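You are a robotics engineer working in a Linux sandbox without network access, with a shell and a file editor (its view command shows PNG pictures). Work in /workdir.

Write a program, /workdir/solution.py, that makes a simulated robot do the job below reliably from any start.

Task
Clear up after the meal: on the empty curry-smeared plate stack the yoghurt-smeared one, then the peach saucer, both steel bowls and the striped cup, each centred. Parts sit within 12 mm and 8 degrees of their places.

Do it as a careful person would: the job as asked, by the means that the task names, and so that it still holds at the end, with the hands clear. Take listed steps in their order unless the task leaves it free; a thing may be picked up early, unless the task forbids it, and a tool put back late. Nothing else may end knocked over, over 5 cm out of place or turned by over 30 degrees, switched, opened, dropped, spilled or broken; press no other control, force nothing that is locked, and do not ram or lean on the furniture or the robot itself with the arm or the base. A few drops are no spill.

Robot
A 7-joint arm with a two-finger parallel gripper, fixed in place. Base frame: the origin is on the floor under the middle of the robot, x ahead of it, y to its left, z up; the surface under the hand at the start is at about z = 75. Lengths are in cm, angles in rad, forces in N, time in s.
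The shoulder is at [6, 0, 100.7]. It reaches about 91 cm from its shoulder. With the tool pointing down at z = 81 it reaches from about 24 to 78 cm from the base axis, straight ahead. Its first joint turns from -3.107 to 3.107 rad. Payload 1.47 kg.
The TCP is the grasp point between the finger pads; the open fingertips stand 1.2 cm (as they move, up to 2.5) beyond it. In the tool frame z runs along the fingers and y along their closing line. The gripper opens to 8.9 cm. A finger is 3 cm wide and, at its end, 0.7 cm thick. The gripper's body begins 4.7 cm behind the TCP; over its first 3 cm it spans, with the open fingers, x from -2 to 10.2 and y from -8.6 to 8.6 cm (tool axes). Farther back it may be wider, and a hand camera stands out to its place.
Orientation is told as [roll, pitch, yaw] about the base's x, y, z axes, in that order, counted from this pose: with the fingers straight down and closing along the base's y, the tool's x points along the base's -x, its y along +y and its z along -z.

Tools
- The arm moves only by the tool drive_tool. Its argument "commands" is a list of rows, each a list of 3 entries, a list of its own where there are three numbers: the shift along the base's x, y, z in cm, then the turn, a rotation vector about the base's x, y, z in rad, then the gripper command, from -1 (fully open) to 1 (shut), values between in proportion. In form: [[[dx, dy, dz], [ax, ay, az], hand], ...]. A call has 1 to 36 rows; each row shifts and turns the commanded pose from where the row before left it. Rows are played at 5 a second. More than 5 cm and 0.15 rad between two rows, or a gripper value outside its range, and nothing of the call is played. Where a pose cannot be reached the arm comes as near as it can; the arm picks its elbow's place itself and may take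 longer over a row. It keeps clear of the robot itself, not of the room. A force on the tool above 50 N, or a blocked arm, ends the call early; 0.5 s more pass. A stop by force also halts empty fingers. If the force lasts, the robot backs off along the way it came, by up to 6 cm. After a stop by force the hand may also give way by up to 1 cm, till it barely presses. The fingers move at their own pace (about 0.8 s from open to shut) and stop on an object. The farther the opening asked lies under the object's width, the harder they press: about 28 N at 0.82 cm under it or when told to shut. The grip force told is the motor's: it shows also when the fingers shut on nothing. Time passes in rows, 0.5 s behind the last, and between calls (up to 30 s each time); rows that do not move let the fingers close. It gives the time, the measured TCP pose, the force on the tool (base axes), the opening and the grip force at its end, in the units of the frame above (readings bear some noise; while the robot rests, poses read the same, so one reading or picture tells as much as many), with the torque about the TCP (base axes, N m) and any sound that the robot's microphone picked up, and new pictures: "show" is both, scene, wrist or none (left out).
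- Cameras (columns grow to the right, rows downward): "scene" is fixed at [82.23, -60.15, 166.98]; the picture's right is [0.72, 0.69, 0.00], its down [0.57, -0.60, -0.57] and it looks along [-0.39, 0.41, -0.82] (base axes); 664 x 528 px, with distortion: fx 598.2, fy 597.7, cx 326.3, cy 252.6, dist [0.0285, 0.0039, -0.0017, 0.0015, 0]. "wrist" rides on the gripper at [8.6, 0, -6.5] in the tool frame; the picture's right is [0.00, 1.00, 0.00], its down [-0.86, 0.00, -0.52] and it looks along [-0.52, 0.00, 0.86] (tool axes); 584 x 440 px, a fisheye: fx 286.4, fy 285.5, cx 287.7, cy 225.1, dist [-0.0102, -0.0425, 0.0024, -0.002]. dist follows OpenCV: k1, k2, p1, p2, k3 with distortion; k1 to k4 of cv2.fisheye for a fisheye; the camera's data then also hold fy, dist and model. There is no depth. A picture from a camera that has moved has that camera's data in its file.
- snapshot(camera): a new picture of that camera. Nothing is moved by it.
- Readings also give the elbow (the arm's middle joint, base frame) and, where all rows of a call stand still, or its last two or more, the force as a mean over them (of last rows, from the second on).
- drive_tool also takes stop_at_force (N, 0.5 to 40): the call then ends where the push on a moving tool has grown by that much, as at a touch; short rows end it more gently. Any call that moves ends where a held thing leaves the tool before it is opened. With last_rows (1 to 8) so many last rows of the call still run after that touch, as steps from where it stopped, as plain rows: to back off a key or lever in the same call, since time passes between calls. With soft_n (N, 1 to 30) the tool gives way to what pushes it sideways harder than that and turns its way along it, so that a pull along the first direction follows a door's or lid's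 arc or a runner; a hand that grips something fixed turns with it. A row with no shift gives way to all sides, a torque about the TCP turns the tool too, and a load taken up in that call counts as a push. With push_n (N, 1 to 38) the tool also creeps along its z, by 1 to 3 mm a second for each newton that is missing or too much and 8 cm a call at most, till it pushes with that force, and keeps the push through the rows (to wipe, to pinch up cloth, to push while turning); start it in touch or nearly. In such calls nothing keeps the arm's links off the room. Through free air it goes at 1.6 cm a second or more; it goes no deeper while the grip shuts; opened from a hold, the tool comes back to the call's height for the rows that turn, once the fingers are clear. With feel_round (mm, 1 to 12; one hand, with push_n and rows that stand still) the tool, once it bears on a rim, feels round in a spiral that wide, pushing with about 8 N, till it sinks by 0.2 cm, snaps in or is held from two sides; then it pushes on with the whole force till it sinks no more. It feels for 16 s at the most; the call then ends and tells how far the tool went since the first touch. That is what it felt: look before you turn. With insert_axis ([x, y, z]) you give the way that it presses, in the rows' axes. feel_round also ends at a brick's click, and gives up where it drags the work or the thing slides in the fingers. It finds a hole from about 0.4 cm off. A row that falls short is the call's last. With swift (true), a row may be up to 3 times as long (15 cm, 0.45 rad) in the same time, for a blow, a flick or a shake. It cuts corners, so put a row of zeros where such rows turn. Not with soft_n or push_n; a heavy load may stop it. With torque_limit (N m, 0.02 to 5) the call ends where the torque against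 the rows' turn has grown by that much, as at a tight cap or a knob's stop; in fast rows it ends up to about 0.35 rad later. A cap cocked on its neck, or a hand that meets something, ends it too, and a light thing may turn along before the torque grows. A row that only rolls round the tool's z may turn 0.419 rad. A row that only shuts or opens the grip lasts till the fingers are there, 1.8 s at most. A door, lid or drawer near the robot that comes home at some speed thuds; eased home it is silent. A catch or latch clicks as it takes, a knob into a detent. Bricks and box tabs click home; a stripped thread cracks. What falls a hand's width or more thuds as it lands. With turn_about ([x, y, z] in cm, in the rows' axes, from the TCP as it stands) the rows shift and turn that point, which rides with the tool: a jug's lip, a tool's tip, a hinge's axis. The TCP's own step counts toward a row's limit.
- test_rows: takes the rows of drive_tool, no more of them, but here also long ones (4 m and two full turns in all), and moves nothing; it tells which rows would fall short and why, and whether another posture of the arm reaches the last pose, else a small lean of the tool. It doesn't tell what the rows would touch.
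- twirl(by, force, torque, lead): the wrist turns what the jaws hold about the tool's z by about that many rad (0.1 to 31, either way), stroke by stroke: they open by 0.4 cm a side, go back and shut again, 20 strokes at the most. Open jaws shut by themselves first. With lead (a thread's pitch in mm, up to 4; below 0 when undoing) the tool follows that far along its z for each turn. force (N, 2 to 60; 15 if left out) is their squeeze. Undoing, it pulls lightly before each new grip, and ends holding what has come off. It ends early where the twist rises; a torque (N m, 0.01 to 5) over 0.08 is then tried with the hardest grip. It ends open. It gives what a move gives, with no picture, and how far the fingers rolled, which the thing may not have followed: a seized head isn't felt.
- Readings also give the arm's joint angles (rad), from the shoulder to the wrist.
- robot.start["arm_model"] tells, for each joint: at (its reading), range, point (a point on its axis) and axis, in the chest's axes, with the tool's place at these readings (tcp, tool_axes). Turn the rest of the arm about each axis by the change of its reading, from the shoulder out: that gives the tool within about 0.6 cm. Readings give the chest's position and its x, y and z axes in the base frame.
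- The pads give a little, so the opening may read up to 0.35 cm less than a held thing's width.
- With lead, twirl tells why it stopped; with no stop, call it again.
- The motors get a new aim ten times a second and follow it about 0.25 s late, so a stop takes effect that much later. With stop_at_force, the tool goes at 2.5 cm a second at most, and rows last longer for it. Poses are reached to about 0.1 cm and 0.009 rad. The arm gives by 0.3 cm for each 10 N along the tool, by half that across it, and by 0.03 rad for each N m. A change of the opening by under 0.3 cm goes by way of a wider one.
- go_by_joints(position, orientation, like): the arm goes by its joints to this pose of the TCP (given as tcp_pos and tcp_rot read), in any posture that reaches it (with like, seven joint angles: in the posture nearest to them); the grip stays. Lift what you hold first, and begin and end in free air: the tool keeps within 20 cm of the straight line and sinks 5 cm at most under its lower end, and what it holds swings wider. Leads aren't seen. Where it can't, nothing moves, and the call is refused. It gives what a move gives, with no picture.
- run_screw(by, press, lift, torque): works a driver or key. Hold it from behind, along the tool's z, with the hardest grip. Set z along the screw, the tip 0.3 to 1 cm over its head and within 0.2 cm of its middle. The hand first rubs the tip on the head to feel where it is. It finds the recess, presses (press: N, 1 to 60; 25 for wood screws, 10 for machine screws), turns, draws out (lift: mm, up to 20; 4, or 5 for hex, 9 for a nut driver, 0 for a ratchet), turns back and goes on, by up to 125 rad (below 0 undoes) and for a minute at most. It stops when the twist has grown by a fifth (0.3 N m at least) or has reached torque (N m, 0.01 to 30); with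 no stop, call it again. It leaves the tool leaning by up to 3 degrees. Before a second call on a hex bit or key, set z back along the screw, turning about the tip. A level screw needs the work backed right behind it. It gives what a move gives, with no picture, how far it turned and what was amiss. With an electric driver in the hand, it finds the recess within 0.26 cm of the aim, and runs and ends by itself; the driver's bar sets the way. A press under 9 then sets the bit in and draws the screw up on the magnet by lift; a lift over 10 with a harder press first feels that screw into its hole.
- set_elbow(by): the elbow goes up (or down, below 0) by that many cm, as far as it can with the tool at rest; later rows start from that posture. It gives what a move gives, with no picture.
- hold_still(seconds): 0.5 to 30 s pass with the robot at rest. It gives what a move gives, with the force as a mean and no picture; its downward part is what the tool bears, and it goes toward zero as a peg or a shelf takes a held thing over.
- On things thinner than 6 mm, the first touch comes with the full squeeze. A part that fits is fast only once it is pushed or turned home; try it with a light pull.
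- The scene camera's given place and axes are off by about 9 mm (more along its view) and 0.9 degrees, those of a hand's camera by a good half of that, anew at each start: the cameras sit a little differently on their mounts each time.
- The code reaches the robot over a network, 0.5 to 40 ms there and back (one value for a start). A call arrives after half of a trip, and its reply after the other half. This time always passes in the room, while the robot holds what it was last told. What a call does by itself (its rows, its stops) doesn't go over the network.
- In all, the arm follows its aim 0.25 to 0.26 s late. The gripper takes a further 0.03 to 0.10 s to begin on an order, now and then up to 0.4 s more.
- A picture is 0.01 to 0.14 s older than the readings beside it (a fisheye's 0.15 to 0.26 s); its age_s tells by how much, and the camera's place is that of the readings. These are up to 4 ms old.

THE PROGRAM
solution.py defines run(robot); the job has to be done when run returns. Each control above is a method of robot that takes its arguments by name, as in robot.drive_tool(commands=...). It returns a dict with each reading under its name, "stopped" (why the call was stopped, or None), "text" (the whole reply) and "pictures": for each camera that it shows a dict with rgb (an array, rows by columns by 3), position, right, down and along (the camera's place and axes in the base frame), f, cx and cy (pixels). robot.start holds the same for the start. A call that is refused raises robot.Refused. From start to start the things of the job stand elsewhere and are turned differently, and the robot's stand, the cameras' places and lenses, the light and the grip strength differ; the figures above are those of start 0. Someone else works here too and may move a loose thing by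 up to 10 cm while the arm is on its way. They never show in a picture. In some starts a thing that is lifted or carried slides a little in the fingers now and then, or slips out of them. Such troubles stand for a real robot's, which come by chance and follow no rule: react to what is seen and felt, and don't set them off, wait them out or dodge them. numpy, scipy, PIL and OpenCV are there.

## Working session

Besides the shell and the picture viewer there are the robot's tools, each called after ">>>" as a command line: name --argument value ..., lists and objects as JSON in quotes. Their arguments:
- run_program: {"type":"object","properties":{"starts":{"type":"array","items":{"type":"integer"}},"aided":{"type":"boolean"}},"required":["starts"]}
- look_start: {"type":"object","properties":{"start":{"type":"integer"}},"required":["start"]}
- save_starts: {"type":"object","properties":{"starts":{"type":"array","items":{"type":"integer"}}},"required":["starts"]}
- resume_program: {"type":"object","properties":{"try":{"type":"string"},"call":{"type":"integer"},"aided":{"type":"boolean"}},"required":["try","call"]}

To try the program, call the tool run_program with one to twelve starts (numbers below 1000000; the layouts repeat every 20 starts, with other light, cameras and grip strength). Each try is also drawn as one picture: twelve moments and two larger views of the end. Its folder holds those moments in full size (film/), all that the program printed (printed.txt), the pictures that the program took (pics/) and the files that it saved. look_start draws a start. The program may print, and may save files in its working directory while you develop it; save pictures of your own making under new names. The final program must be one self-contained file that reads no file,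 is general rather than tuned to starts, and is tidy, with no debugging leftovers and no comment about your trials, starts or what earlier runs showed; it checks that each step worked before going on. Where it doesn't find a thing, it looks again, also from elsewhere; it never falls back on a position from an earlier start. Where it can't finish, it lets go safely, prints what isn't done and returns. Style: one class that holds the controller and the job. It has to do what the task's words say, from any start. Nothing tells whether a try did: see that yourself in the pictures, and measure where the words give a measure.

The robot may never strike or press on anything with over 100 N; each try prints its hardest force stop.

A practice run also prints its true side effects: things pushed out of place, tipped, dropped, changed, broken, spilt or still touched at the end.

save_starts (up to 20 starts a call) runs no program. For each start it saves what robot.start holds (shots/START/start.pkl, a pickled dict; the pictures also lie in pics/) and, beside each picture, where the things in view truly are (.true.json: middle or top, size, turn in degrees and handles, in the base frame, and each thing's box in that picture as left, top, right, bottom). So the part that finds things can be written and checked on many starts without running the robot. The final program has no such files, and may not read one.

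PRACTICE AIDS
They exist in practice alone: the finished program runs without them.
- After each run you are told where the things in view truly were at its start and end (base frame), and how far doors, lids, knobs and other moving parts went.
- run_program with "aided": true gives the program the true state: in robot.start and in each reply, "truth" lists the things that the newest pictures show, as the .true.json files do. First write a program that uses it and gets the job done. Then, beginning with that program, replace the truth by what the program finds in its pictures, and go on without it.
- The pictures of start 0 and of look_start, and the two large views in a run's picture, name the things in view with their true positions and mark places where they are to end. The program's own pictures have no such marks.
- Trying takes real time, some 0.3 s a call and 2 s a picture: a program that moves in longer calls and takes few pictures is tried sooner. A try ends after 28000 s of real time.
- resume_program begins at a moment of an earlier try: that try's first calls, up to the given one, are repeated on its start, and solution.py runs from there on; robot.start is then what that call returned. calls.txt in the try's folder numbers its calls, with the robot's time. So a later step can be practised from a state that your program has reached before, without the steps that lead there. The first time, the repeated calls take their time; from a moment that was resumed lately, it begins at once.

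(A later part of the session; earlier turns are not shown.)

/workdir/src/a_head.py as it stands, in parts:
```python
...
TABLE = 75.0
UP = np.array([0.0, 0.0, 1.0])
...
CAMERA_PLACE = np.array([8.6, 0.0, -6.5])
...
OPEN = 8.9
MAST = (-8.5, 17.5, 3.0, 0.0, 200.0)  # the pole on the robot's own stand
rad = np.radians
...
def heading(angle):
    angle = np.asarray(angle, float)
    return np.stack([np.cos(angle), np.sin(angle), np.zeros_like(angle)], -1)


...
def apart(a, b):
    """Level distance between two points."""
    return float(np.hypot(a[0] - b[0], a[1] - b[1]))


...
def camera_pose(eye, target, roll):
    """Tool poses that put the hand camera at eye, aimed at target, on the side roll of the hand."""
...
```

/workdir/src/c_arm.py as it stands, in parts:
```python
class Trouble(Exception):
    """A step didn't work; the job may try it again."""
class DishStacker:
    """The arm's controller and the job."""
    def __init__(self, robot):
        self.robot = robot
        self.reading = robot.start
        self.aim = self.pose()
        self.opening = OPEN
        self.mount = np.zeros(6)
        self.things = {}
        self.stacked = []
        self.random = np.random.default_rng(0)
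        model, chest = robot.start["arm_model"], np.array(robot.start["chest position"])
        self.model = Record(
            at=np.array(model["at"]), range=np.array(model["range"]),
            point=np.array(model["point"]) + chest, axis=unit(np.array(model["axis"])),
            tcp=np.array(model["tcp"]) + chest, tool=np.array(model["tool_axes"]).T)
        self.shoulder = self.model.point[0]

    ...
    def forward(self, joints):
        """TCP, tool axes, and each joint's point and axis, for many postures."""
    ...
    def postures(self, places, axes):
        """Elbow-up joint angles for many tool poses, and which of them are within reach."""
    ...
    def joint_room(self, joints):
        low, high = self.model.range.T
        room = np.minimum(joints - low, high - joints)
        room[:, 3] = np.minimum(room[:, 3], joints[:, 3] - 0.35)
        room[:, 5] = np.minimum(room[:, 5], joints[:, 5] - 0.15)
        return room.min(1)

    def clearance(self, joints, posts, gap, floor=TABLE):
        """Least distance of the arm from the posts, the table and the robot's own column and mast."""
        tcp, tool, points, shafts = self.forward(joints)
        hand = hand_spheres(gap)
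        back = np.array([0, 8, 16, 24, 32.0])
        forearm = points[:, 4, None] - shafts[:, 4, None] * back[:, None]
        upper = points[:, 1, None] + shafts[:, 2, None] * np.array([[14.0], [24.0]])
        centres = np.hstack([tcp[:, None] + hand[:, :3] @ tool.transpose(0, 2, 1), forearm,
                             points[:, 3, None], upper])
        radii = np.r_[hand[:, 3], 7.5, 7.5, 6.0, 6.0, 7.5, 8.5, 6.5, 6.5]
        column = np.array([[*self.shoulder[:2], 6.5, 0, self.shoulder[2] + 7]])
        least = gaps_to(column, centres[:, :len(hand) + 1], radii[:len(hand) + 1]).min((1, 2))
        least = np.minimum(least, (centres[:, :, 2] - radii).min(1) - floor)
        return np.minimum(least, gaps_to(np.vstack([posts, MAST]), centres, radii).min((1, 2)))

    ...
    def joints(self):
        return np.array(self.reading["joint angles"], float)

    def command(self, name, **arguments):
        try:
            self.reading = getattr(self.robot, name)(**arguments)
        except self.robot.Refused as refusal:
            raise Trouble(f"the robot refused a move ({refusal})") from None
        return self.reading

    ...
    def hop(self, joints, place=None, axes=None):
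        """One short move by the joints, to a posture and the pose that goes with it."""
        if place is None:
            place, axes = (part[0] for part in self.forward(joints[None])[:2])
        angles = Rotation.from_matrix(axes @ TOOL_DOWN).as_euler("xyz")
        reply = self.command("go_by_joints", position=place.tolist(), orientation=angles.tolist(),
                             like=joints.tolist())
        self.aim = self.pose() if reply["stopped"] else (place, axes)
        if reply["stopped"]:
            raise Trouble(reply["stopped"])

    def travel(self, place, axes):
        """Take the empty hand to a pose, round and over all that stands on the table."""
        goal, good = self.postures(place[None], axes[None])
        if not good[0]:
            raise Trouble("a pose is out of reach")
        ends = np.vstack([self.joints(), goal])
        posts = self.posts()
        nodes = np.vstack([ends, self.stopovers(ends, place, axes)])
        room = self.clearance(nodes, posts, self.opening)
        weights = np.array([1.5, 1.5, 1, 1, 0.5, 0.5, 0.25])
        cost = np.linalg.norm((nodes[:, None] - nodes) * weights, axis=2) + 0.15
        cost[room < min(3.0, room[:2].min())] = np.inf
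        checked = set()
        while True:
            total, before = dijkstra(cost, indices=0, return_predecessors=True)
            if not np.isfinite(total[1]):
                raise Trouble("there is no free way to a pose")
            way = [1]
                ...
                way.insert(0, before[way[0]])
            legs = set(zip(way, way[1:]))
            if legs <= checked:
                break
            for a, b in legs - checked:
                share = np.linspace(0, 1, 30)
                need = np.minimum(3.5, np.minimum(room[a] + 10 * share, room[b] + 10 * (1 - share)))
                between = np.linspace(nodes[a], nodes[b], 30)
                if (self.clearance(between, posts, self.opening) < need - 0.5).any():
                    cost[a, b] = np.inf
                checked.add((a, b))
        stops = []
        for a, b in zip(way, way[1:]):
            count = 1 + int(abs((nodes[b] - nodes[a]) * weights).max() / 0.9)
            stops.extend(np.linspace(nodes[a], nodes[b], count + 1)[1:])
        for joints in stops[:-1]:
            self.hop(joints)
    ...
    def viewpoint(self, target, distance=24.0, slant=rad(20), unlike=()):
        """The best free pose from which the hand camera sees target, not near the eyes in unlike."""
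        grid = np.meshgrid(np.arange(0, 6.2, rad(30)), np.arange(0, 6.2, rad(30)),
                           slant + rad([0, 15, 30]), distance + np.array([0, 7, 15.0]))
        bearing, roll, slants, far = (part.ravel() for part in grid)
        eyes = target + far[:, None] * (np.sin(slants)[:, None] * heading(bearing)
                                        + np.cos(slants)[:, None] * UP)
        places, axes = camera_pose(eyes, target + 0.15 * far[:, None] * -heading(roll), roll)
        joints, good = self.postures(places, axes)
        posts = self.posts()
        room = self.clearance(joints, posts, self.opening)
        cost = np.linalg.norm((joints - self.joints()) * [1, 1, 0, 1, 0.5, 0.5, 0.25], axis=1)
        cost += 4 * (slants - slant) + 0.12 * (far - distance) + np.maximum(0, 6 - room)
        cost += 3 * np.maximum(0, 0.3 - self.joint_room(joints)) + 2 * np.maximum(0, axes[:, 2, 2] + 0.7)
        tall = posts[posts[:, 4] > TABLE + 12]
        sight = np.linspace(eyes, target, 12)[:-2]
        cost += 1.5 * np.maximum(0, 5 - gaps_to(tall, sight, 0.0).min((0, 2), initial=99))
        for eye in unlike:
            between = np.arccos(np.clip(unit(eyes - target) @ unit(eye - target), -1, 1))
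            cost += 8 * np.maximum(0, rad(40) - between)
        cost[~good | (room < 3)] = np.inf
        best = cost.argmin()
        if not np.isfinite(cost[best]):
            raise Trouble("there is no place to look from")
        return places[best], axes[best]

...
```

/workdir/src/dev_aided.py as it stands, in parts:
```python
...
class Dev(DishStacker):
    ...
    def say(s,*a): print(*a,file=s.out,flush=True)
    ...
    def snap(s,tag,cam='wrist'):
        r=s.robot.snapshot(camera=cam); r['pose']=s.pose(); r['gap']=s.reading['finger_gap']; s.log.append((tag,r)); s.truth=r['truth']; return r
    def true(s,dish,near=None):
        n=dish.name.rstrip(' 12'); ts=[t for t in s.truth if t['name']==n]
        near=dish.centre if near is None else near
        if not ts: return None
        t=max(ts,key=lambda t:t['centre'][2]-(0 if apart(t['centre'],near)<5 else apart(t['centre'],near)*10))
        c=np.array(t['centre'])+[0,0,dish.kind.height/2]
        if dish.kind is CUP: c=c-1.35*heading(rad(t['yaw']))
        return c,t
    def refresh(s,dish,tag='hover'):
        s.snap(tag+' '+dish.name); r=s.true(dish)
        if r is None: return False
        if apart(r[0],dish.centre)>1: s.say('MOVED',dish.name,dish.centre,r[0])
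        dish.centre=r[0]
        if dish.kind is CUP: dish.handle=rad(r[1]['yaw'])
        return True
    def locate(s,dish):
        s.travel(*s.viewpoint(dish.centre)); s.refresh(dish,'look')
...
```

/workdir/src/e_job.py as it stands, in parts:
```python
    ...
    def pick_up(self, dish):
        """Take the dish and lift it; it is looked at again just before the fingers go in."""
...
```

```bash
cd /workdir && cat src/e_job.py src/dev_aided.py lib.py show.py
```

```text
    # ------------------------------------------------------------ handling a dish

    def holding(self, dish):
        low, high = dish.kind.held
        return low < self.reading["finger_gap"] < high and self.reading["finger_force"] > 5

    def pick_up(self, dish):
        """Take the dish and lift it; it is looked at again just before the fingers go in."""
        kind = dish.kind
        for _ in range(4):
            offset, axes = self.choose_grip(dish)
            planned = dish.centre.copy()
            self.set_opening(kind.gap)
            self.travel(planned + offset - 3.5 * axes[:, 2] + 7 * UP, axes)
            if not self.refresh(dish):
                self.locate(dish)
            elif apart(dish.centre, planned) < 1.2:
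                break
        else:
            raise Trouble(f"the {dish.name} doesn't stay in one place")
        place = dish.centre + offset
        if self.drive([(place - 3.5 * axes[:, 2], axes, kind.gap)], pace=0.5, touch=6):
            raise Trouble(f"the hand met something over the {dish.name}")
        self.drive([(place, axes, kind.gap)], pace=0.5, touch=4)
        if np.linalg.norm(self.pose()[0] - place) > 0.9:
            raise Trouble(f"the fingers met something on their way to the {dish.name}")
        place = self.aim[0]
        if kind.tip is None:
            self.set_opening(2 * kind.radius - 0.9)
            self.shift(2.5 * UP, pace=0.8, rest=2)
            sag = np.eye(3)
        else:
            self.set_opening(0.0)
            sag = turn(kind.sag * np.cross(UP, unit(offset * [1, 1, 0])))
            self.drive([(place + 0.8 * UP, axes, 0.0), (place + 2.8 * UP, sag @ axes, 0.0)],
                       pace=0.6, rest=2)
        if not self.holding(dish):
            raise Trouble(f"the fingers missed the {dish.name}")
        tool = sag @ axes
        dish.in_hand = (-tool.T @ offset, tool.T @ dish.normal)

    def level_grip(self, dish):
        """Look at the dish in the hand; gives the tool's pose, counted from its levelled rim."""
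        self.see_in_hand(dish)
        place, axes = self.pose()
        dish.centre, dish.normal = place + axes @ dish.in_hand[0], axes @ dish.in_hand[1]
        level = upright_to(dish.normal).T
        return level @ (place - dish.centre), level @ axes

    def carry(self, dish):
        """Bring the held dish over the stack."""
        grip = self.level_grip(dish)
        grid = self.carry_map(dish, grip, dish.centre)
        total, way = self.cheapest_way(grid, np.where(grid.angles == 0, 0, np.inf),
                                       self.set_down_costs(dish, grip, grid.angles))
        if not np.isfinite(total):
            raise Trouble(f"there is no way to carry the {dish.name}")
        first = way[0]
        self.drive([(grid.places[first], grid.axes[first], self.opening)], pace=1.0)
        at = 0
        while at < len(way) - 1:
            at = self.next_stop(grid, way, at)
            self.hop(grid.joints[way[at]], grid.places[way[at]], grid.axes[way[at]])
            place, axes = self.pose()
            dish.centre = place + axes @ dish.in_hand[0]
            if not self.holding(dish):
                raise Trouble(f"the {dish.name} slipped out")

    def next_stop(self, grid, way, at):
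        """The farthest node of a way that one move by the joints reaches without leaving it."""
        for to in range(min(at + 5, len(way) - 1), at + 1, -1):
            nodes = way[at:to + 1]
            tcp, tool, _, _ = self.forward(np.linspace(grid.joints[way[at]], grid.joints[way[to]], len(nodes)))
            off = tcp - grid.places[nodes]
            tipped = abs(tool[:, 2] - grid.axes[nodes][:, 2]).max()
            if np.hypot(off[:, 0], off[:, 1]).max() < 1.3 and off[:, 2].min() > -0.6 and tipped < 0.04:
                return to
        return at + 1

    def set_down(self, dish):
        """Centre the held dish over the stack, lower it till it touches, and let go."""
        kind = dish.kind
        for _ in range(3):
            place, axes = self.set_down_pose(dish, self.level_grip(dish))
            now = self.pose()
            turned = Rotation.from_matrix(axes @ now[1].T).magnitude()
            if apart(place, now[0]) < 0.25 and turned < rad(2.5):
                break
            over = np.r_[place[:2], max(now[0][2], place[2] + 2.5)]
            self.aim = now
            self.drive([(over, axes, self.opening)], pace=1.0, rest=2)
        self.aim = self.pose()
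        if not self.drive([(place - 0.8 * UP, axes, self.opening)], pace=0.3, touch=2):
            raise Trouble(f"the {dish.name} met nothing where the stack should be")
        self.let_go(dish)

    def let_go(self, dish):
        """Open, and draw the outer finger from under the rim while it turns steep, so it drags nothing."""
        place, axes = self.aim = self.pose()
        dish.centre, dish.normal = place + axes @ dish.in_hand[0], UP.copy()
        centre, dish.in_hand = dish.in_hand[0], None
        if dish.kind.release is None:
            self.set_opening(OPEN)
            self.shift(7 * UP, pace=1.0)
            return
        out = unit(-(axes @ centre) * [1, 1, 0])
        side = np.sign(axes[:, 1] @ (out - UP))

        def outer_tip(gap):
            return np.array([0, side * gap / 2, fingertip_reach(gap)])

        self.opening = self.reading["finger_gap"]
        tip, steps = place + axes @ outer_tip(self.opening), []
        for outward, rise, lean, gap in dish.kind.release:
            tip = tip + outward * out + rise * UP
            axes = turn(lean * np.cross(UP, out)) @ axes
            steps.append((tip - axes @ outer_tip(gap), axes, gap))
        self.drive(steps[:1], pace=0.3, rest=2)
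        self.drive(steps[1:-1], pace=0.5)
        self.drive(steps[-1:])


import pickle, time
np.set_printoptions(precision=2,suppress=True,linewidth=200)
TEAL=Record(name='teal',radius=7.6,height=21.8,parts=[(0,2.5,0,2),(9,1.4,-16,-2),(11.6,1.4,-13.5,-3),(-8.5,2.5,-4,0)])
PINK=Record(name='pink',radius=8.4,height=24,parts=[(0,6.5,0,2.5),(10,1.5,-17,-2),(13,1.5,-15,-4),(-8.5,2,-4,0)])
PIN=Record(name='pin',radius=1.5,height=2.9)
CUP.parts=[(5,1.3,-5,-0.5)]
class Dev(DishStacker):
    def __init__(s,robot):
        super().__init__(robot); s.log=[]; s.out=open('log.txt','w'); s.tag=''; s.truth=robot.start['truth']
    def say(s,*a): print(*a,file=s.out,flush=True)
    def command(s,name,**k):
        t0=s.reading['time_s']
        try: r=super().command(name,**k)
        except Trouble as e: s.say('REFUSED',name,k,e); raise
        x=''
        if name=='go_by_joints': x=f"dq {abs(s.joints()-k['like']).max():.2f} dp {np.linalg.norm(s.pose()[0]-k['position']):.2f}"
        s.say('   .',name[:5],f"t {r['time_s']} dt {r['time_s']-t0:.1f}",s.pose()[0],r['finger_gap'],r['contact_force'],x,(r['stopped'] or '')[:60],[v for k,v in r.items() if 'reach' in k] or '')
        return r
    def snap(s,tag,cam='wrist'):
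        r=s.robot.snapshot(camera=cam); r['pose']=s.pose(); r['gap']=s.reading['finger_gap']; s.log.append((tag,r)); s.truth=r['truth']; return r
    def true(s,dish,near=None):
        n=dish.name.rstrip(' 12'); ts=[t for t in s.truth if t['name']==n]
        near=dish.centre if near is None else near
        if not ts: return None
        t=max(ts,key=lambda t:t['centre'][2]-(0 if apart(t['centre'],near)<5 else apart(t['centre'],near)*10))
        c=np.array(t['centre'])+[0,0,dish.kind.height/2]
        if dish.kind is CUP: c=c-1.35*heading(rad(t['yaw']))
        return c,t
    def refresh(s,dish,tag='hover'):
        s.snap(tag+' '+dish.name); r=s.true(dish)
        if r is None: return False
        if apart(r[0],dish.centre)>1: s.say('MOVED',dish.name,dish.centre,r[0])
        dish.centre=r[0]
        if dish.kind is CUP: dish.handle=rad(r[1]['yaw'])
        return True
    def locate(s,dish):
        s.travel(*s.viewpoint(dish.centre)); s.refresh(dish,'look')
    def see_in_hand(s,dish):
        s.snap('hand '+dish.name); p,R=s.pose(); c0=p+R@dish.in_hand[0]; n0=R@dish.in_hand[1]
        c,t=s.true(dish,c0); out=unit((p-c)*[1,1,0]); n=turn(-rad(t['tilt'])*np.cross(UP,out))@UP
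        s.say('HAND',dish.name,'true-pred',c-c0,'tilt',t['tilt'],'pred',round(np.degrees(tilt_of(n0)),1),'gap',s.reading['finger_gap'])
        if apart(c,c0)<4: dish.in_hand=(R.T@(c+(n0-UP)*dish.kind.height/2-p),dish.in_hand[1])
    def let_go(s,dish):
        s.snap('down '+dish.name); c,t=s.true(dish); s.say('DOWN',dish.name,c-s.things['curry plate'].centre,t['tilt']); super().let_go(dish)
    def survey(s):
        s.shift((112-s.aim[0][2])*UP,pace=4)
        p=s.robot.start['pictures']['scene']; a=p['position']+p['along']*(TABLE-p['position'][2])/p['along'][2]-s.shoulder
        az=np.arctan2(a[1],a[0]); s.say('az',az); T={}
        s.set_opening(0.4)
        for d in (-1.0,-.5,0,.5,1.0):
            eye=s.shoulder*[1,1,0]+42*heading(az+d)+124*UP
            s.travel(*camera_pose(eye,eye+2*heading(az+d)-51*UP,az+d)); s.snap('survey')
            for t in s.truth: T[t['name'],tuple(t['centre'])]=t
        T=list(T.values()); k=0
        def add(n,kind,c,h=None): s.things[n]=Record(name=n,kind=kind,centre=np.array([c[0],c[1],TABLE+kind.height]),normal=UP.copy(),handle=h,in_hand=None)
        for t in T:
            n,c=t['name'],np.array(t['centre']); y=rad(t.get('yaw',0))
            if n.endswith('plate') and n[0] in 'cy' and n[:4]!='chic': add(n,PLATE,c)
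            if n=='peach saucer': add(n,SAUCER,c)
            if n=='steel bowl': k+=1; add(n+f' {k}',BOWL,c)
            if n=='striped cup': add(n,CUP,c-1.35*heading(y),y)
            if n=='water jug' and t['size'][2]<23: add('teal',TEAL,c+1.6*heading(y),y+np.pi)
            if n=='water jug' and t['size'][2]>23: add('pink',PINK,c+2.2*heading(y),y+np.pi)
            if n=='holder cap':
                for i in range(3): add(f'pin{i}',PIN,c+(1+2.2*i)*heading(y+np.pi/2))
        s.table=ConvexHull([t.centre[:2] for t in s.things.values()]).equations
    def job(s):
        s.survey(); s.stacked=[s.things['curry plate']]
        for n in ('yoghurt plate','peach saucer','steel bowl 1','steel bowl 2','striped cup'):
            d=s.things[n]
            for k in range(3):
                try:
                    s.say('==',n); s.locate(d); s.pick_up(d); s.carry(d); s.set_down(d)
                    C=s.things['curry plate']; s.travel(*s.viewpoint(C.centre,slant=rad(30))); s.refresh(d,'check'); c,t=s.true(d); s.refresh(C,'base'); s.log.pop()
                    s.say('PLACED',n,c-C.centre,'tilt',t['tilt']); s.stacked.append(d); break
                except Trouble as e:
                    s.say('TROUBLE',n,e); s.snap('trouble'); s.say('   ',s.true(d)); s.aim=s.pose(); s.set_opening(max(d.kind.gap,3)); s.shift(6*UP); s.snap('trouble2'); s.refresh(d)
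        s.snap('end'); 
        for d in s.stacked:
            r=s.true(d)
            if r: s.say('END',d.name,r[0]-s.things['curry plate'].centre,r[1]['tilt'])
def run(robot):
    d=Dev(robot); t=time.time()
    try: d.job()
    finally: d.say('real',time.time()-t); pickle.dump(d.log,open('log.pkl','wb'))
import numpy as np, cv2, pickle, time
from scipy.spatial.transform import Rotation as Rot
np.set_printoptions(precision=2,suppress=True,linewidth=200)
R0=np.diag([-1.,1,-1])
def rot_of(r): return Rot.from_euler('xyz',r['tcp_rot']).as_matrix()@R0
def Rz(a): return Rot.from_rotvec([0,0,a]).as_matrix()
def Rv(v): return Rot.from_rotvec(v).as_matrix()
def unit(a): return np.array([np.cos(a),np.sin(a),0.])
Z=np.array([0,0,1.])
def lean(phi,tilt,side):
    """tool leaning out toward azimuth phi; closing line radial; side=+1: tool y points outward"""
    u=unit(phi); z=-np.sin(tilt)*u-np.cos(tilt)*Z; y=side*(np.cos(tilt)*u-np.sin(tilt)*Z)
    return np.column_stack([np.cross(y,z),y,z])
def tip(gap):
    y=3.5465-(8.9-gap)/2
    return 1.2+np.sqrt(5.5**2-y*y)-4.2039
class Arm:
    def __init__(s,start):
        m=start['arm_model']; o=np.array(start['chest position'])
        s.at=np.array(m['at']); s.lo,s.hi=np.array(m['range']).T
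        s.pt=np.array(m['point'])+o; s.ax=np.array(m['axis']); s.ax/=np.linalg.norm(s.ax,axis=1)[:,None]
        s.tcp=np.array(m['tcp'])+o; s.R=np.array(m['tool_axes']).T
    def fk(s,q):
        Rs=Rot.from_rotvec(s.ax*(q-s.at)[:,None]).as_matrix()
        R=np.eye(3); t=np.zeros(3); P=[];A=[]
        for i in range(7):
            P.append(R@s.pt[i]+t); A.append(R@s.ax[i])
            t=t+R@(s.pt[i]-Rs[i]@s.pt[i]); R=R@Rs[i]
        return R@s.tcp+t,R@s.R,np.array(P),np.array(A)
    def ik(s,p,R,q,it=60,pull=.3):
        q=np.array(q,float)
        for k in range(it):
            pp,RR,P,A=s.fk(q)
            e=np.r_[(p-pp)/30,Rot.from_matrix(R@RR.T).as_rotvec()]
            J=np.vstack([np.cross(A,pp-P).T/30,A.T])
            Ji=J.T@np.linalg.inv(J@J.T+1e-3*np.eye(6))
            n=np.zeros(7); n[2]=-q[2]*pull*(k<it-8)
            dq=Ji@e+n-Ji@(J@n)
            q+=dq*min(1,.4/(abs(dq).max()+1e-9))
            q[6]=(q[6]+np.pi)%(2*np.pi)-np.pi
            q[:6]=np.clip(q[:6],s.lo[:6],s.hi[:6])
        return q,np.linalg.norm(e)
    def solve(s,p,R):
        az=np.arctan2(p[1],p[0]-6)
        return s.ik(np.array(p,float),R,[az,0,0,1.5,0,1.3,0])
class Dev:
    def __init__(s,robot):
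        s.robot=robot; s.r=robot.start; s.grip=-1.; s.log=[]; s.truth=robot.start.get('truth'); s.n=0
        s.cp,s.cR=s.p,s.R; s.arm=Arm(robot.start); s.T={}
        s.note(s.truth)
    def note(s,tr):
        if not tr: return
        s.truth=tr
        for n in set(t['name'] for t in tr): s.T[n]=[t for t in tr if t['name']==n]
    @property
    def p(s): return np.array(s.r['tcp_pos'],float)
    @property
    def R(s): return rot_of(s.r)
    def keep(s,r,tag=''):
        if 'tcp_pos' in r: s.r=r
        s.note(r.get('truth'))
        s.log.append((tag,dict(r)))
        if r['stopped'] or any('reach' in k for k in r): 
            s.cp,s.cR=s.p,s.R
            if not r['stopped']: print('SHORT',[v for k,v in r.items() if 'reach' in k])
        return r
    def say(s,tag):
        r=s.r
        print(tag,'t',r['time_s'],'p',s.p,'e',s.p-s.cp,'F',r['contact_force'],'T',r['wrist_torque'],'gap',r['finger_gap'],r['finger_force'],'stop',(r['stopped'] or '')[:50],'q',np.array(r['joint angles']))
    def go(s,p,R=None,step=4.,turn=.14,gap=None,tag='',rest=0,**k):
        R=s.cR if R is None else R; p=np.array(p,float)
        d=p-s.cp; v=Rot.from_matrix(R@s.cR.T).as_rotvec()
        n=max(1,int(np.ceil(max(np.linalg.norm(d)/step,np.linalg.norm(v)/turn))))
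        g0=s.grip
        if gap is not None: s.grip=float(np.clip(1-2*gap/8.9,-1,1))
        rows=[[(d/n).tolist(),(v/n).tolist(),float(g0+(s.grip-g0)*(i+1)/n)] for i in range(n)]+[[[0,0,0],[0,0,0],s.grip]]*rest
        s.cp,s.cR=p,R
        while rows:
            r=s.keep(s.robot.drive_tool(commands=rows[:36],**k),tag); rows=rows[36:]
            if s.cp is not p: break
        return r
    def jump(s,p,R):
        q,e=s.arm.solve(p,R); q0=np.array(s.r['joint angles']); p=np.array(p,float)
        N=200; P=[];RR=[]
        for t in np.linspace(0,1,N):
            pp,r,_,_=s.arm.fk(q0+(q-q0)*t); P.append(s.cp+(p-s.cp)*t); RR.append(r)
        RR[-1]=R
        rows=[];lp,lR=s.cp,s.cR
        for i in range(1,N):
            if i==N-1 or np.linalg.norm(P[i+1]-lp)>4.5 or Rot.from_matrix(RR[i+1]@lR.T).magnitude()>.14:
                rows.append([(P[i]-lp).tolist(),Rot.from_matrix(RR[i]@lR.T).as_rotvec().tolist(),s.grip]); lp,lR=P[i],RR[i]
        s.cp,s.cR=p,R
        while rows:
            r=s.keep(s.robot.drive_tool(commands=rows[:36])); rows=rows[36:]
            if r['stopped']: break
        print('ik',q,round(e,4)); s.say('jump')
    def gap(s,g,n=4,**k):
        s.grip=float(np.clip(1-2*g/8.9,-1,1))
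        return s.keep(s.robot.drive_tool(commands=[[[0,0,0],[0,0,0],s.grip]]*n,**k))
    def snap(s,cam,tag=''):
        r=s.robot.snapshot(camera=cam)
        r=dict(r); r['pose']=(s.p,s.R)
        s.note(r.get('truth'))
        s.log.append((tag,r)); return r
    def c(s,name,i=0): return np.array(s.T[name][i]['centre'])
    def tell(s,name):
        for t in s.truth:
            if t['name']==name: print('   ',name,t['centre'],'tilt',t['tilt'],'yaw',t['yaw'],t['foot_top_z'])
    def save(s): pickle.dump(s.log,open('log.pkl','wb'))

def pinch(c,phi,t,side,r,z,g):
    R=lean(phi,t,side); u=unit(phi); n=side*R[:,1]
    return np.array([c[0],c[1],75.])+r*u+z*Z-n*g/2-R[:,2]*tip(g),R
rad=np.radians
class View:
    def __init__(s,pic):
        s.pic=pic; s.rgb=pic['rgb']; s.o=np.array(pic['position'],float)
        s.A=np.array([pic['right'],pic['down'],pic['along']],float)
    def project(s,P):
        p=s.pic; c=(np.asarray(P,float)-s.o)@s.A.T; k=p['dist']
        if p['model']=='fisheye':
            r=np.hypot(c[...,0],c[...,1])+1e-9; th=np.arctan2(r,c[...,2]); t2=np.minimum(th,1.25)**2
            f=th*(1+t2*(k[0]+t2*(k[1]+t2*(k[2]+t2*k[3]))))/r; x,y=c[...,0]*f,c[...,1]*f
        else:
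            z=np.maximum(c[...,2],1e-3); a,b=c[...,0]/z,c[...,1]/z; r2=np.minimum(a*a+b*b,2); f=1+r2*(k[0]+r2*(k[1]+r2*k[4]))
            x=a*f+2*k[2]*a*b+k[3]*(r2+2*a*a); y=b*f+k[2]*(r2+2*b*b)+2*k[3]*a*b
        return np.stack([x*p['f']+p['cx'],y*p['fy']+p['cy']],-1)
    def ortho(s,c,half,z,res):
        g=np.arange(-half,half,res); X,Y=np.meshgrid(c[0]+g,c[1]-g)
        uv=s.project(np.stack([X,Y,np.full_like(X,z)],-1)).astype(np.float32)
        return cv2.remap(s.rgb,uv[...,0],uv[...,1],cv2.INTER_LINEAR)
import pickle,sys,cv2,numpy as np
L=pickle.load(open(sys.argv[1]+'/log.pkl','rb'))
cols=int(sys.argv[2]) if len(sys.argv)>2 else 3
sel=[int(x) for x in sys.argv[3].split(',')] if len(sys.argv)>3 else None
ims=[];k=0
for tag,r in L:
    for c,p in r.get('pictures',{}).items():
        if sel is None or k in sel:
            im=p['rgb'][:,:,::-1].copy()
            if c=='scene': im=cv2.resize(im,(553,440))
            o=np.zeros((440,584,3),np.uint8); o[:,:im.shape[1]]=im
            cv2.putText(o,f'{k} {tag}',(3,18),0,.6,(0,255,255),2); ims.append(o)
        k+=1
while len(ims)%cols: ims.append(np.zeros_like(ims[0]))
cv2.imwrite('v/s.png',np.vstack([np.hstack(ims[i:i+cols]) for i in range(0,len(ims),cols)]))
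```

```bash
cd /workdir && for s in 0 5 16; do echo == $s; cat runs/008_start$s/log.txt | cut -c1-400; done; ls runs/008_start0; python show.py runs/008_start7 4 0,1,2,3,4,5,6,7,8,9,10,11
```

```text
== 0
   . drive t 1.1 dt 1.1 [ 42.11 -19.02 112.05] 8.87 [0.3, -0.4, -0.5]   
az -0.4157360038222203
   . drive t 3.2 dt 2.1 [ 42.11 -19.03 112.16] 0.43 [0.5, -0.5, 0.1]   
   . go_by t 5.6 dt 2.4 [ 29.51 -28.92 108.64] 0.43 [0.1, -0.6, 0.1] dq 0.15 dp 0.06  
   . go_by t 7.9 dt 2.3 [ 15.96 -32.36 107.1 ] 0.43 [0.2, -0.5, -0.2] dq 0.19 dp 0.02  
   . go_by t 9.2 dt 1.3 [ 13.74 -35.92 108.28] 0.43 [0.2, 0.1, -0.7] dq 0.06 dp 0.04  
REFUSED go_by_joints {'position': [11.939600030916479, -37.93362728490291, 113.84082994471434], 'orientation': [1.1102230246251565e-16, 0.5825305458324141, 1.7258566497675734], 'like': [-1.4154550919019677, -0.758096457878165, 0.0, 2.417637956487075, -0.00027543341954704105, 0.899445336350167, 0.0003094936562378818]} the robot refused a move (it found no way there; nothing moved)
real 10.059667348861694
== 5
   . drive t 0.9 dt 0.9 [ 33.57  14.76 112.  ] 8.86 [0.3, 0.8, -0.3]   
az -0.06122910745838628
   . drive t 3.0 dt 2.1 [ 33.58  14.76 112.02] 0.4 [-0.4, 0.2, 0.2]   
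   . go_by t 4.2 dt 1.2 [ 34.85  16.13 114.75] 0.4 [0.5, 0.5, 0.2] dq 0.01 dp 0.07  
   . go_by t 5.4 dt 1.2 [ 38.37  17.99 115.72] 0.4 [0.6, -0.5, -0.7] dq 0.01 dp 0.05  
   . go_by t 6.8 dt 1.4 [ 43.81  -0.93 114.37] 0.4 [0.0, 0.0, -0.7] dq 0.03 dp 0.05  
   . go_by t 8.9 dt 2.1 [ 38.71 -20.16 113.76] 0.4 [0.2, 0.4, 0.0] dq 0.02 dp 0.05  
REFUSED go_by_joints {'position': [24.7287071814407, -33.51649985944872, 113.84082994471434], 'orientation': [-2.220446049250313e-16, 0.5825305458324141, 2.080363546131407], 'like': [-1.061285871504721, -0.7583907282649552, 0.0, 2.418000703167375, 4.1021006285876475e-05, 0.899389388852034, -0.0001537423702061331]} the robot refused a move (it found no way there; nothing moved)
real 8.879414558410645
== 16
   . drive t 0.9 dt 0.9 [  7.2  -36.45 111.86] 8.88 [0.1, 0.4, 0.5]   
az -1.2483211222265682
   . drive t 3.0 dt 2.1 [  7.17 -36.43 111.95] 0.48 [0.0, -0.9, -0.1]   
   . go_by t 4.7 dt 1.7 [ -5.98 -35.89 112.53] 0.48 [0.1, -0.2, -0.2] dq 0.05 dp 0.02  
   . go_by t 6.2 dt 1.5 [-18.03 -29.93 113.87] 0.48 [0.5, 0.1, 0.5] dq 0.05 dp 0.04  
   . go_by t 7.5 dt 1.3 [ -0.77 -37.8  113.81] 0.48 [-0.6, 0.1, 0.4] dq 0.04 dp 0.03  
   . go_by t 9.5 dt 2.0 [  0.46 -26.19 122.08] 0.48 [0.2, 0.3, 0.2] dq 0.06 dp 0.05  
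REFUSED go_by_joints {'position': [18.177726800258473, -36.42519820117483, 113.84082994471434], 'orientation': [-1.1102230246251565e-16, 0.5825305458324141, 1.8932715313632253], 'like': [-1.2482800188130985, -0.7578796687537986, 0.0, 2.417936437040534, 0.00010136136370089258, 0.8991820960971383, 5.384201468623347e-05]} the robot refused a move (it found no way there; nothing moved)
real 12.04278016090393
calls.txt
film
film.png
log.pkl
log.txt
pics
printed.txt
solution.py
```

View /workdir/v/s.png

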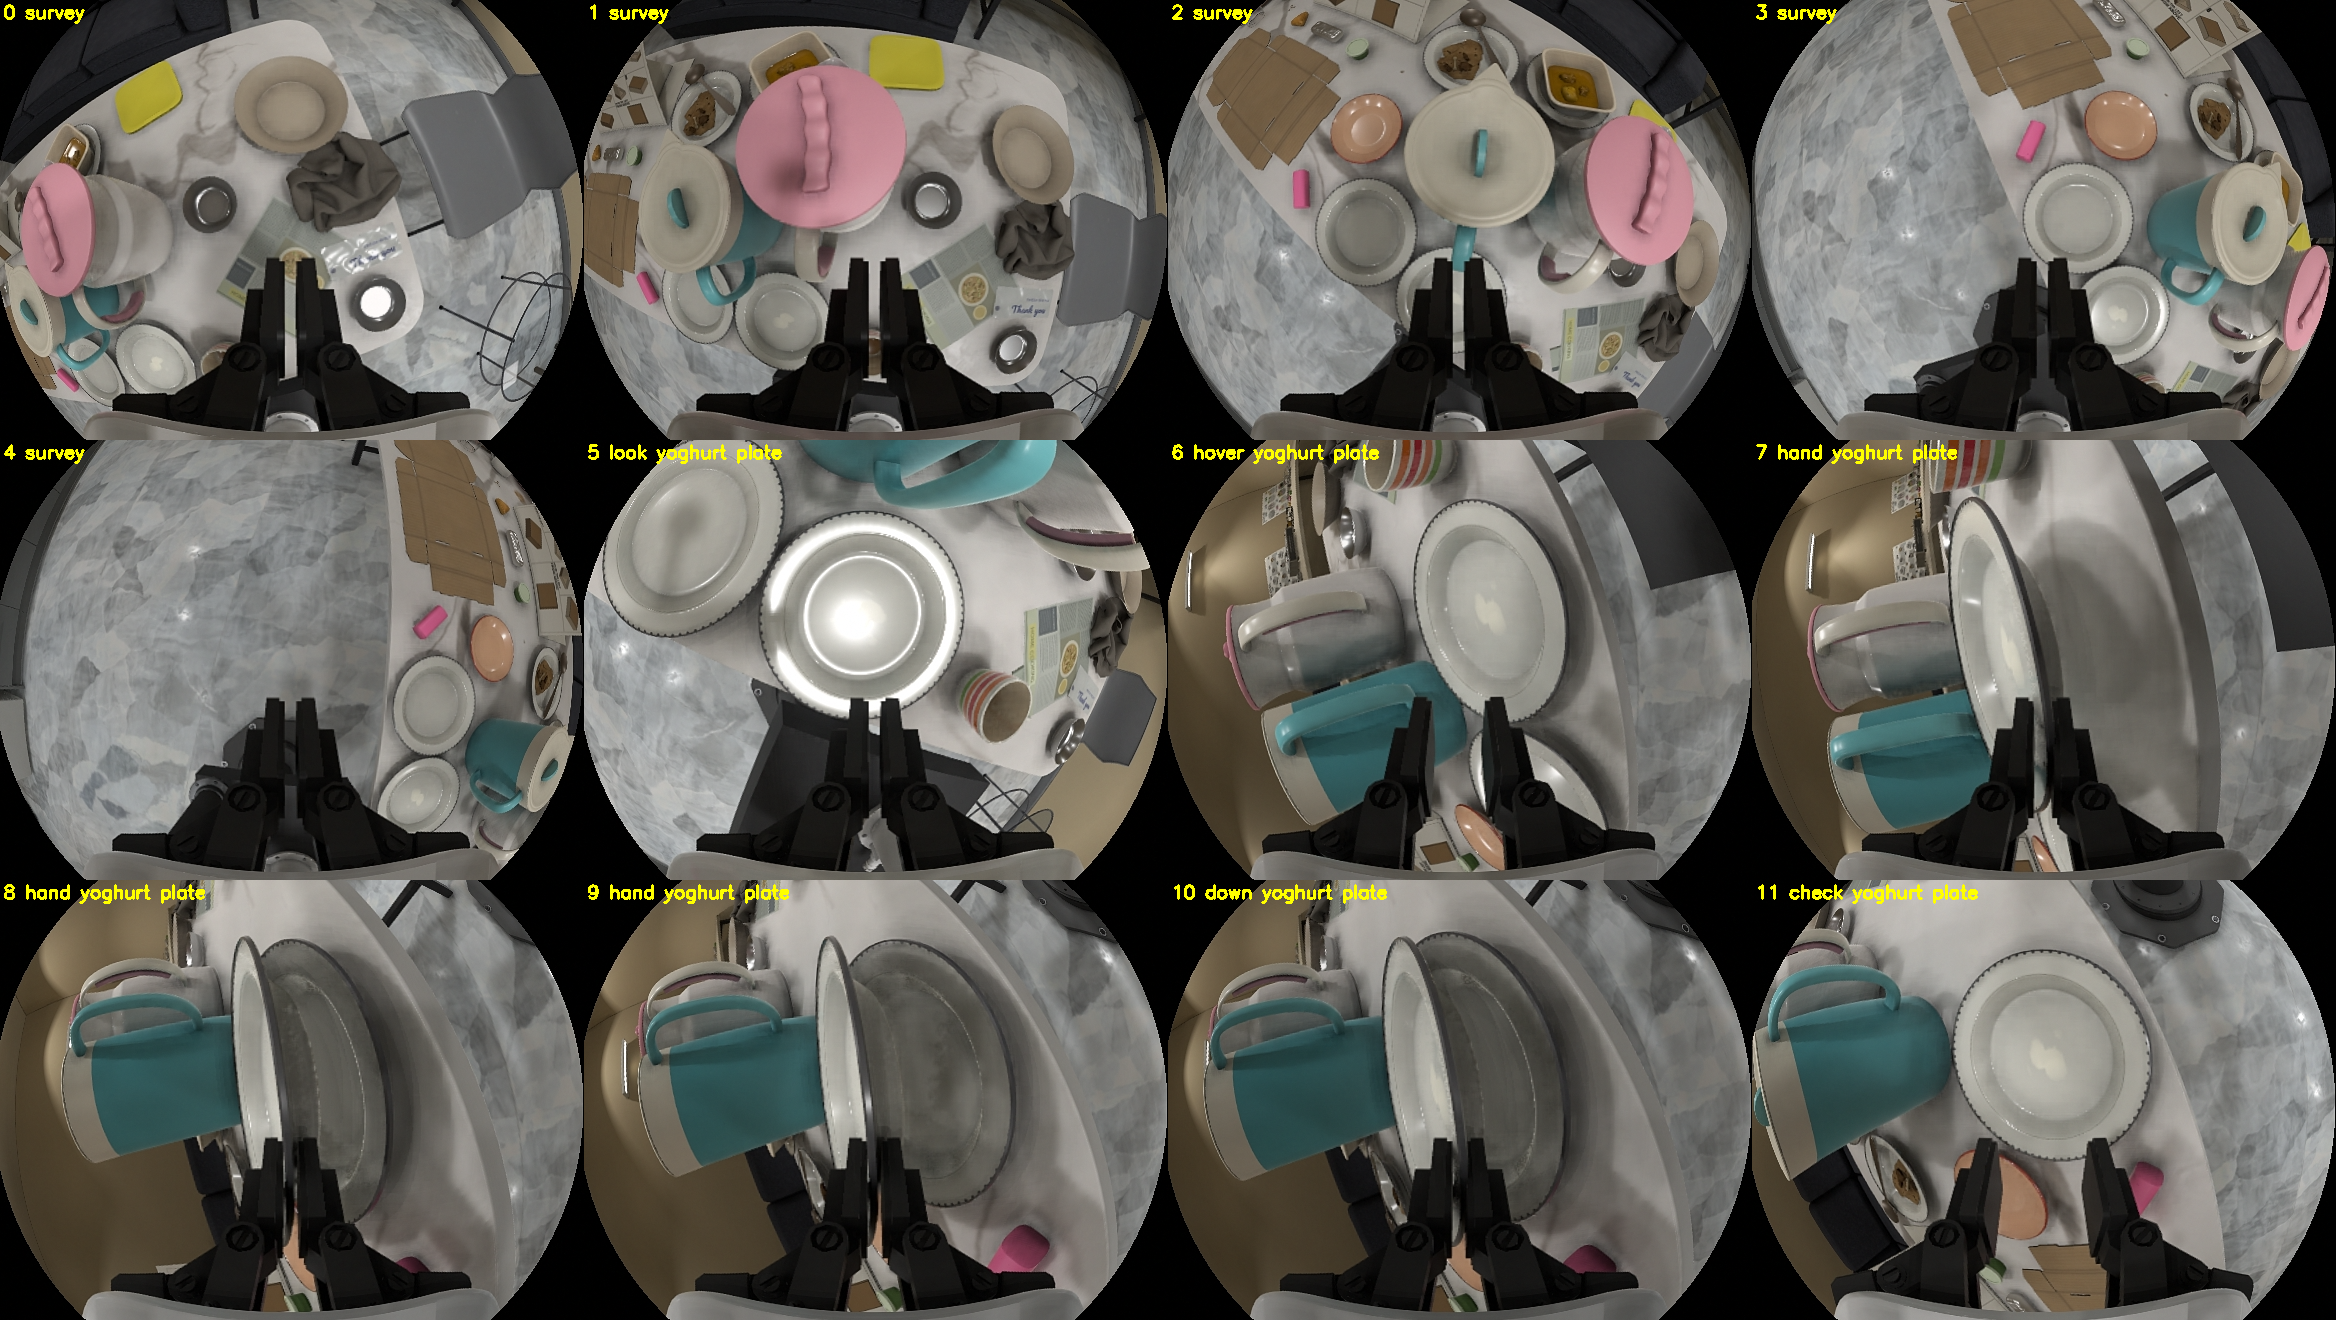

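```bash
cd /workdir && cat > t1.py <<'E'
import pickle,json,types,numpy as np
exec(open('src/a_head.py').read()+open('src/c_arm.py').read()+open('src/e_job.py').read())
np.set_printoptions(precision=2,suppress=True,linewidth=200)
st=pickle.load(open('shots/0/start.pkl','rb'))
d=DishStacker(Record(start=st))
for j1 in (-2.25,-1.748,-1.415,-1.25,-1.06,-.75,-.5,-.25):
    q=np.array([[j1,-.758,0,2.418,0,.9,0]])
    print(j1,d.clearance(q,np.zeros((0,5)),.4),d.forward(q)[2][0,3])
for r in (36,42,48):
  for roll in (0,.8,1.57,2.3,3.14):
    eye=d.shoulder*[1,1,0]+r*heading(0)+125*UP
    p,R=camera_pose(eye,eye-50*UP+0.01*heading(0),roll); q,g=d.postures(p[None],R[None]); print(r,roll,p,q,g)
L=pickle.load(open('runs/007_start10/log.pkl','rb'))
T={}
for tag,r in L[:5]:
    for t in r['truth']: T[t['name'],tuple(t['centre'])]=t
for t in T.values(): print(t['name'],t['centre'],t['size'],t.get('yaw'))
print({k:v for k,v in L[0][1]['pictures']['wrist'].items() if k!='rgb'})
E
python t1.py; grep az runs/008_start7/log.txt
```

```text
-2.25 [13.3] [ 16.26  12.71 125.59]
-1.748 [5.94] [  8.88  16.07 125.59]
-1.415 [0.55] [  3.47  16.13 125.59]
-1.25 [-1.93] [  0.86  15.49 125.59]
-1.06 [-4.21] [ -1.98  14.24 125.59]
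-0.75 [-4.63] [ -5.94  11.13 125.59]
-0.5 [-1.82] [ -8.32   7.82 125.59]
-0.25 [2.03] [ -9.81   4.03 125.59]
36 0 [ 38.01   0.   114.99] [[ 0.   -0.95  0.    2.45 -0.    1.1   0.  ]] [ True]
36 0.8 [ 39.22  -2.87 114.99] [[-0.44 -0.69  0.    2.24  0.52  1.41 -1.27]] [ True]
36 1.57 [ 42.01  -4.   114.99] [[-0.46 -0.25  0.    1.83  0.5   1.79 -1.97]] [ True]
36 2.3 [ 44.68  -2.98 114.99] [[-0.28  0.1   0.    1.4   0.32  2.09 -2.49]] [ True]
36 3.14 [ 46.01  -0.01 114.99] [[-0.    0.3   0.    1.12  0.    2.27 -3.14]] [False]
42 0 [ 44.01   0.   114.99] [[ 0.   -0.74  0.    2.35 -0.    0.98  0.  ]] [ True]
42 0.8 [ 45.22  -2.87 114.99] [[-0.35 -0.5   0.    2.13  0.51  1.31 -1.23]] [ True]
42 1.57 [ 48.01  -4.   114.99] [[-0.39 -0.06  0.    1.65  0.51  1.76 -1.92]] [ True]
42 2.3 [ 50.68  -2.98 114.99] [[-0.26  0.35  0.    1.07  0.35  2.15 -2.43]] [ True]
42 3.14 [ 52.01  -0.01 114.99] [[-0.    0.8   0.    0.31  0.    2.58 -3.14]] [False]
48 0 [ 50.01   0.   114.99] [[ 0.   -0.53  0.    2.22 -0.    0.91  0.  ]] [ True]
48 0.8 [ 51.22  -2.87 114.99] [[-0.29 -0.31  0.    1.98  0.5   1.25 -1.2 ]] [ True]
48 1.57 [ 54.01  -4.   114.99] [[-0.35  0.14  0.    1.42  0.52  1.76 -1.87]] [ True]
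48 2.3 [ 56.68  -2.98 114.99] [[-0.25  0.82  0.    0.33  0.44  2.41 -2.28]] [False]
48 3.14 [ 58.01  -0.01 114.99] [[-0.    0.53  0.    0.9   0.    2.24 -3.14]] [False]
curry plate [29.6, 38.3, 76.4] [18.5, 18.5, 2.8] -50.0
yoghurt plate [29.6, 19.5, 76.4] [18.5, 18.5, 2.8] -15.0
peach saucer [45.7, 50.8, 76.1] [13.8, 13.8, 2.2] -92.0
steel bowl [28.4, -21.9, 76.5] [9.6, 9.6, 3.0] -91.0
steel bowl [57.4, -2.8, 76.5] [9.6, 9.6, 3.0] -88.0
striped cup [28.4, 2.6, 78.4] [9.9, 7.2, 6.8] -80.0
az 0.6643250707176241Traceback (most recent call last):
  File "/workdir/t1.py", line 17, in <module>
    for t in T.values(): print(t['name'],t['centre'],t['size'],t.get('yaw'))
                                                     ~^^^^^^^^
KeyError: 'size'
```

```bash
cd /workdir && cat > t1.py <<'E'
import pickle,json,types,numpy as np
L=pickle.load(open('runs/007_start10/log.pkl','rb'))
T={}
for tag,r in L[:5]:
    for t in r['truth']: T[t['name'],str(t.get('centre',t.get('top')))]=t
for t in T.values(): print(t['name'],t.get('centre',t.get('top')),t.get('size'),t.get('yaw'))
print({k:v for k,v in L[0][1]['pictures']['wrist'].items() if k!='rgb'})
print(list(T.values())[0])
E
python t1.py
```

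```text
curry plate [29.6, 38.3, 76.4] [18.5, 18.5, 2.8] -50.0
yoghurt plate [29.6, 19.5, 76.4] [18.5, 18.5, 2.8] -15.0
peach saucer [45.7, 50.8, 76.1] [13.8, 13.8, 2.2] -92.0
steel bowl [28.4, -21.9, 76.5] [9.6, 9.6, 3.0] -91.0
steel bowl [57.4, -2.8, 76.5] [9.6, 9.6, 3.0] -88.0
striped cup [28.4, 2.6, 78.4] [9.9, 7.2, 6.8] -80.0
plastic wrapper [38.6, -25.0, 75.2] None None
bread cloth [50.9, -25.6, 76.1] None None
newspaper sheet [40.3, -11.1, 75.1] None None
jug lid [55.1, 13.0, 99.7] [16.2, 16.2, 3.2] 2.0
paper scrap [32.5, -4.7, 75.1] None None
water jug [52.9, 12.9, 86.9] [24.1, 16.6, 23.9] 2.0
jug lid [48.2, 29.8, 97.0] [18.2, 14.9, 2.9] 28.0
water jug [46.0, 28.6, 85.9] [22.9, 15.0, 21.8] 28.0
holder cap [25.5, 51.6, 76.4] [2.9, 2.9, 1.1] -49.0
{'position': array([ 37.12, -25.06, 126.03]), 'right': array([-0.6301, -0.7765, -0.0034]), 'down': array([-0.7641,  0.6208, -0.1757]), 'along': array([ 0.1385, -0.108 , -0.9845]), 'f': 286.4, 'cx': 287.7, 'cy': 225.1, 'fy': 285.5, 'dist': array([-0.0102, -0.0425,  0.0024, -0.002 ]), 'model': 'fisheye', 'age_s': 0.214}
{'name': 'curry plate', 'centre': [29.6, 38.3, 76.4], 'size': [18.5, 18.5, 2.8], 'yaw': -50.0, 'tilt': 0, 'foot_top_z': [75.0, 77.8]}
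```

```bash
cd /workdir && python - <<'E'
import re
def sub(f,a,b):
    s=open(f).read(); assert s.count(a)==1,(f,a,s.count(a)); open(f,'w').write(s.replace(a,b))
sub('src/a_head.py','MAST = (-8.5, 17.5, 3.0, 0.0, 200.0)','MAST = (-7.5, 18.3, 3.5, 0.0, 200.0)')
c='src/c_arm.py'
sub(c,"        self.stacked = []\n","        self.stacked = []\n        self.refused = []\n        self.floor = TABLE + 28  # the empty hand stays above this till the tall things are known\n")
sub(c,"""        room[:, 5] = np.minimum(room[:, 5], joints[:, 5] - 0.15)
        return room.min(1)
""","""        room[:, 5] = np.minimum(room[:, 5], joints[:, 5] - 0.15)
        return np.column_stack([room] + [abs(joints - posture).max(1) - 0.1
                                         for posture in self.refused]).min(1)
""")
sub(c,"def clearance(self, joints, posts, gap, floor=TABLE):","def clearance(self, joints, posts, gap, floor):")
sub(c,"(centres[:, :, 2] - radii).min(1) - floor)","(centres[:, :, 2] - radii)[:, :-2].min(1) - floor)")
sub(c,"""        reply = self.command("go_by_joints", position=place.tolist(), orientation=angles.tolist(),
                             like=joints.tolist())
""","""        try:
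            reply = self.command("go_by_joints", position=place.tolist(),
                                 orientation=angles.tolist(), like=joints.tolist())
        except Trouble:
            self.refused.append(joints)
            raise
""")
sub(c,"""        room = self.clearance(nodes, posts, self.opening)
        weights""","""        room = self.clearance(nodes, posts, self.opening, self.floor)
        if room[1] < 0:
            raise Trouble("there is no room for the arm at a pose")
        weights""")
sub(c,"self.clearance(between, posts, self.opening) <","self.clearance(between, posts, self.opening, self.floor) <")
sub(c,"room = self.clearance(joints, posts, self.opening)\n","room = self.clearance(joints, posts, self.opening, self.floor)\n")
d='src/dev_aided.py'
s=open(d).read()
a=s.index("        for d in (-1.0,-.5"); b=s.index("            for t in s.truth: T[")
s=s[:a]+"""        side=-1 if s.joints()[6]>0 else 1
        azs=az+side*np.arange(-1.25,1.1,.45)
        if abs(azs[0]-s.joints()[0])>abs(azs[-1]-s.joints()[0]): azs=azs[::-1]
        for a in azs:
            eye=s.shoulder*[1,1,0]+42*heading(a)+125*UP
            s.travel(*camera_pose(eye,eye-UP,a+side*np.pi/2)); s.snap('survey')
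"""+s[b:]
s=s.replace("T[t['name'],tuple(t['centre'])]=t","T[t['name'],round(t['centre'][0]/15) if t['name'][:5] in('steel',) else t.get('size',[0]*3)[2]>23]=t")
s=s.replace(".equations\n",""".equations; s.floor=TABLE
        mid=(s.things['curry plate'].centre+s.things['yoghurt plate'].centre)/2; eyes=[]
        for k in range(2):
            p,R=s.viewpoint(mid,30,rad(25),eyes); s.travel(p,R); eyes.append(p+R@CAMERA_PLACE); s.snap('plates')
""")
s=s.replace("s.say('==',n); s.locate(d); s.pick_up(d)","s.say('==',n); s.locate(d); s.pick_up(d)")
s=s.replace("""C=s.things['curry plate']; s.travel(*s.viewpoint(C.centre,slant=rad(30))); s.refresh(d,'check');""","""C=s.things['curry plate']; p,R=s.viewpoint(C.centre,slant=rad(30)); s.travel(p,R); s.refresh(d,'check'); s.travel(*s.viewpoint(C.centre,24,rad(30),[p+R@CAMERA_PLACE])); s.refresh(d,'check');""")
s=s.replace("s.refresh(C,'base'); s.log.pop()","r=s.true(C); C.centre=r[0] if r else C.centre")
s=s.replace("    finally: d.say('real'","    except Exception:\n        import traceback; d.say(traceback.format_exc())\n    finally: d.say('real'")
s=s.replace("c,t=s.true(dish,c0);","r=s.true(C:=s.things['curry plate'])\n        if r and apart(r[0],C.centre)>1: s.say('STACK MOVED',r[0]-C.centre); C.centre=r[0]\n        c,t=s.true(dish,c0);")
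s=s.replace("r['gap']=s.reading['finger_gap'];","r['gap']=s.reading['finger_gap']; r['belief']={n:(t.centre.copy(),t.normal.copy(),t.in_hand) for n,t in s.things.items()};")
open(d,'w').write(s)
E
cat > build.sh <<'E'
#!/bin/sh
cat src/a_head.py src/c_arm.py src/e_job.py src/dev_aided.py > solution.py
E
sh build.sh; python -c "import solution"
```

```text
(no output)
```

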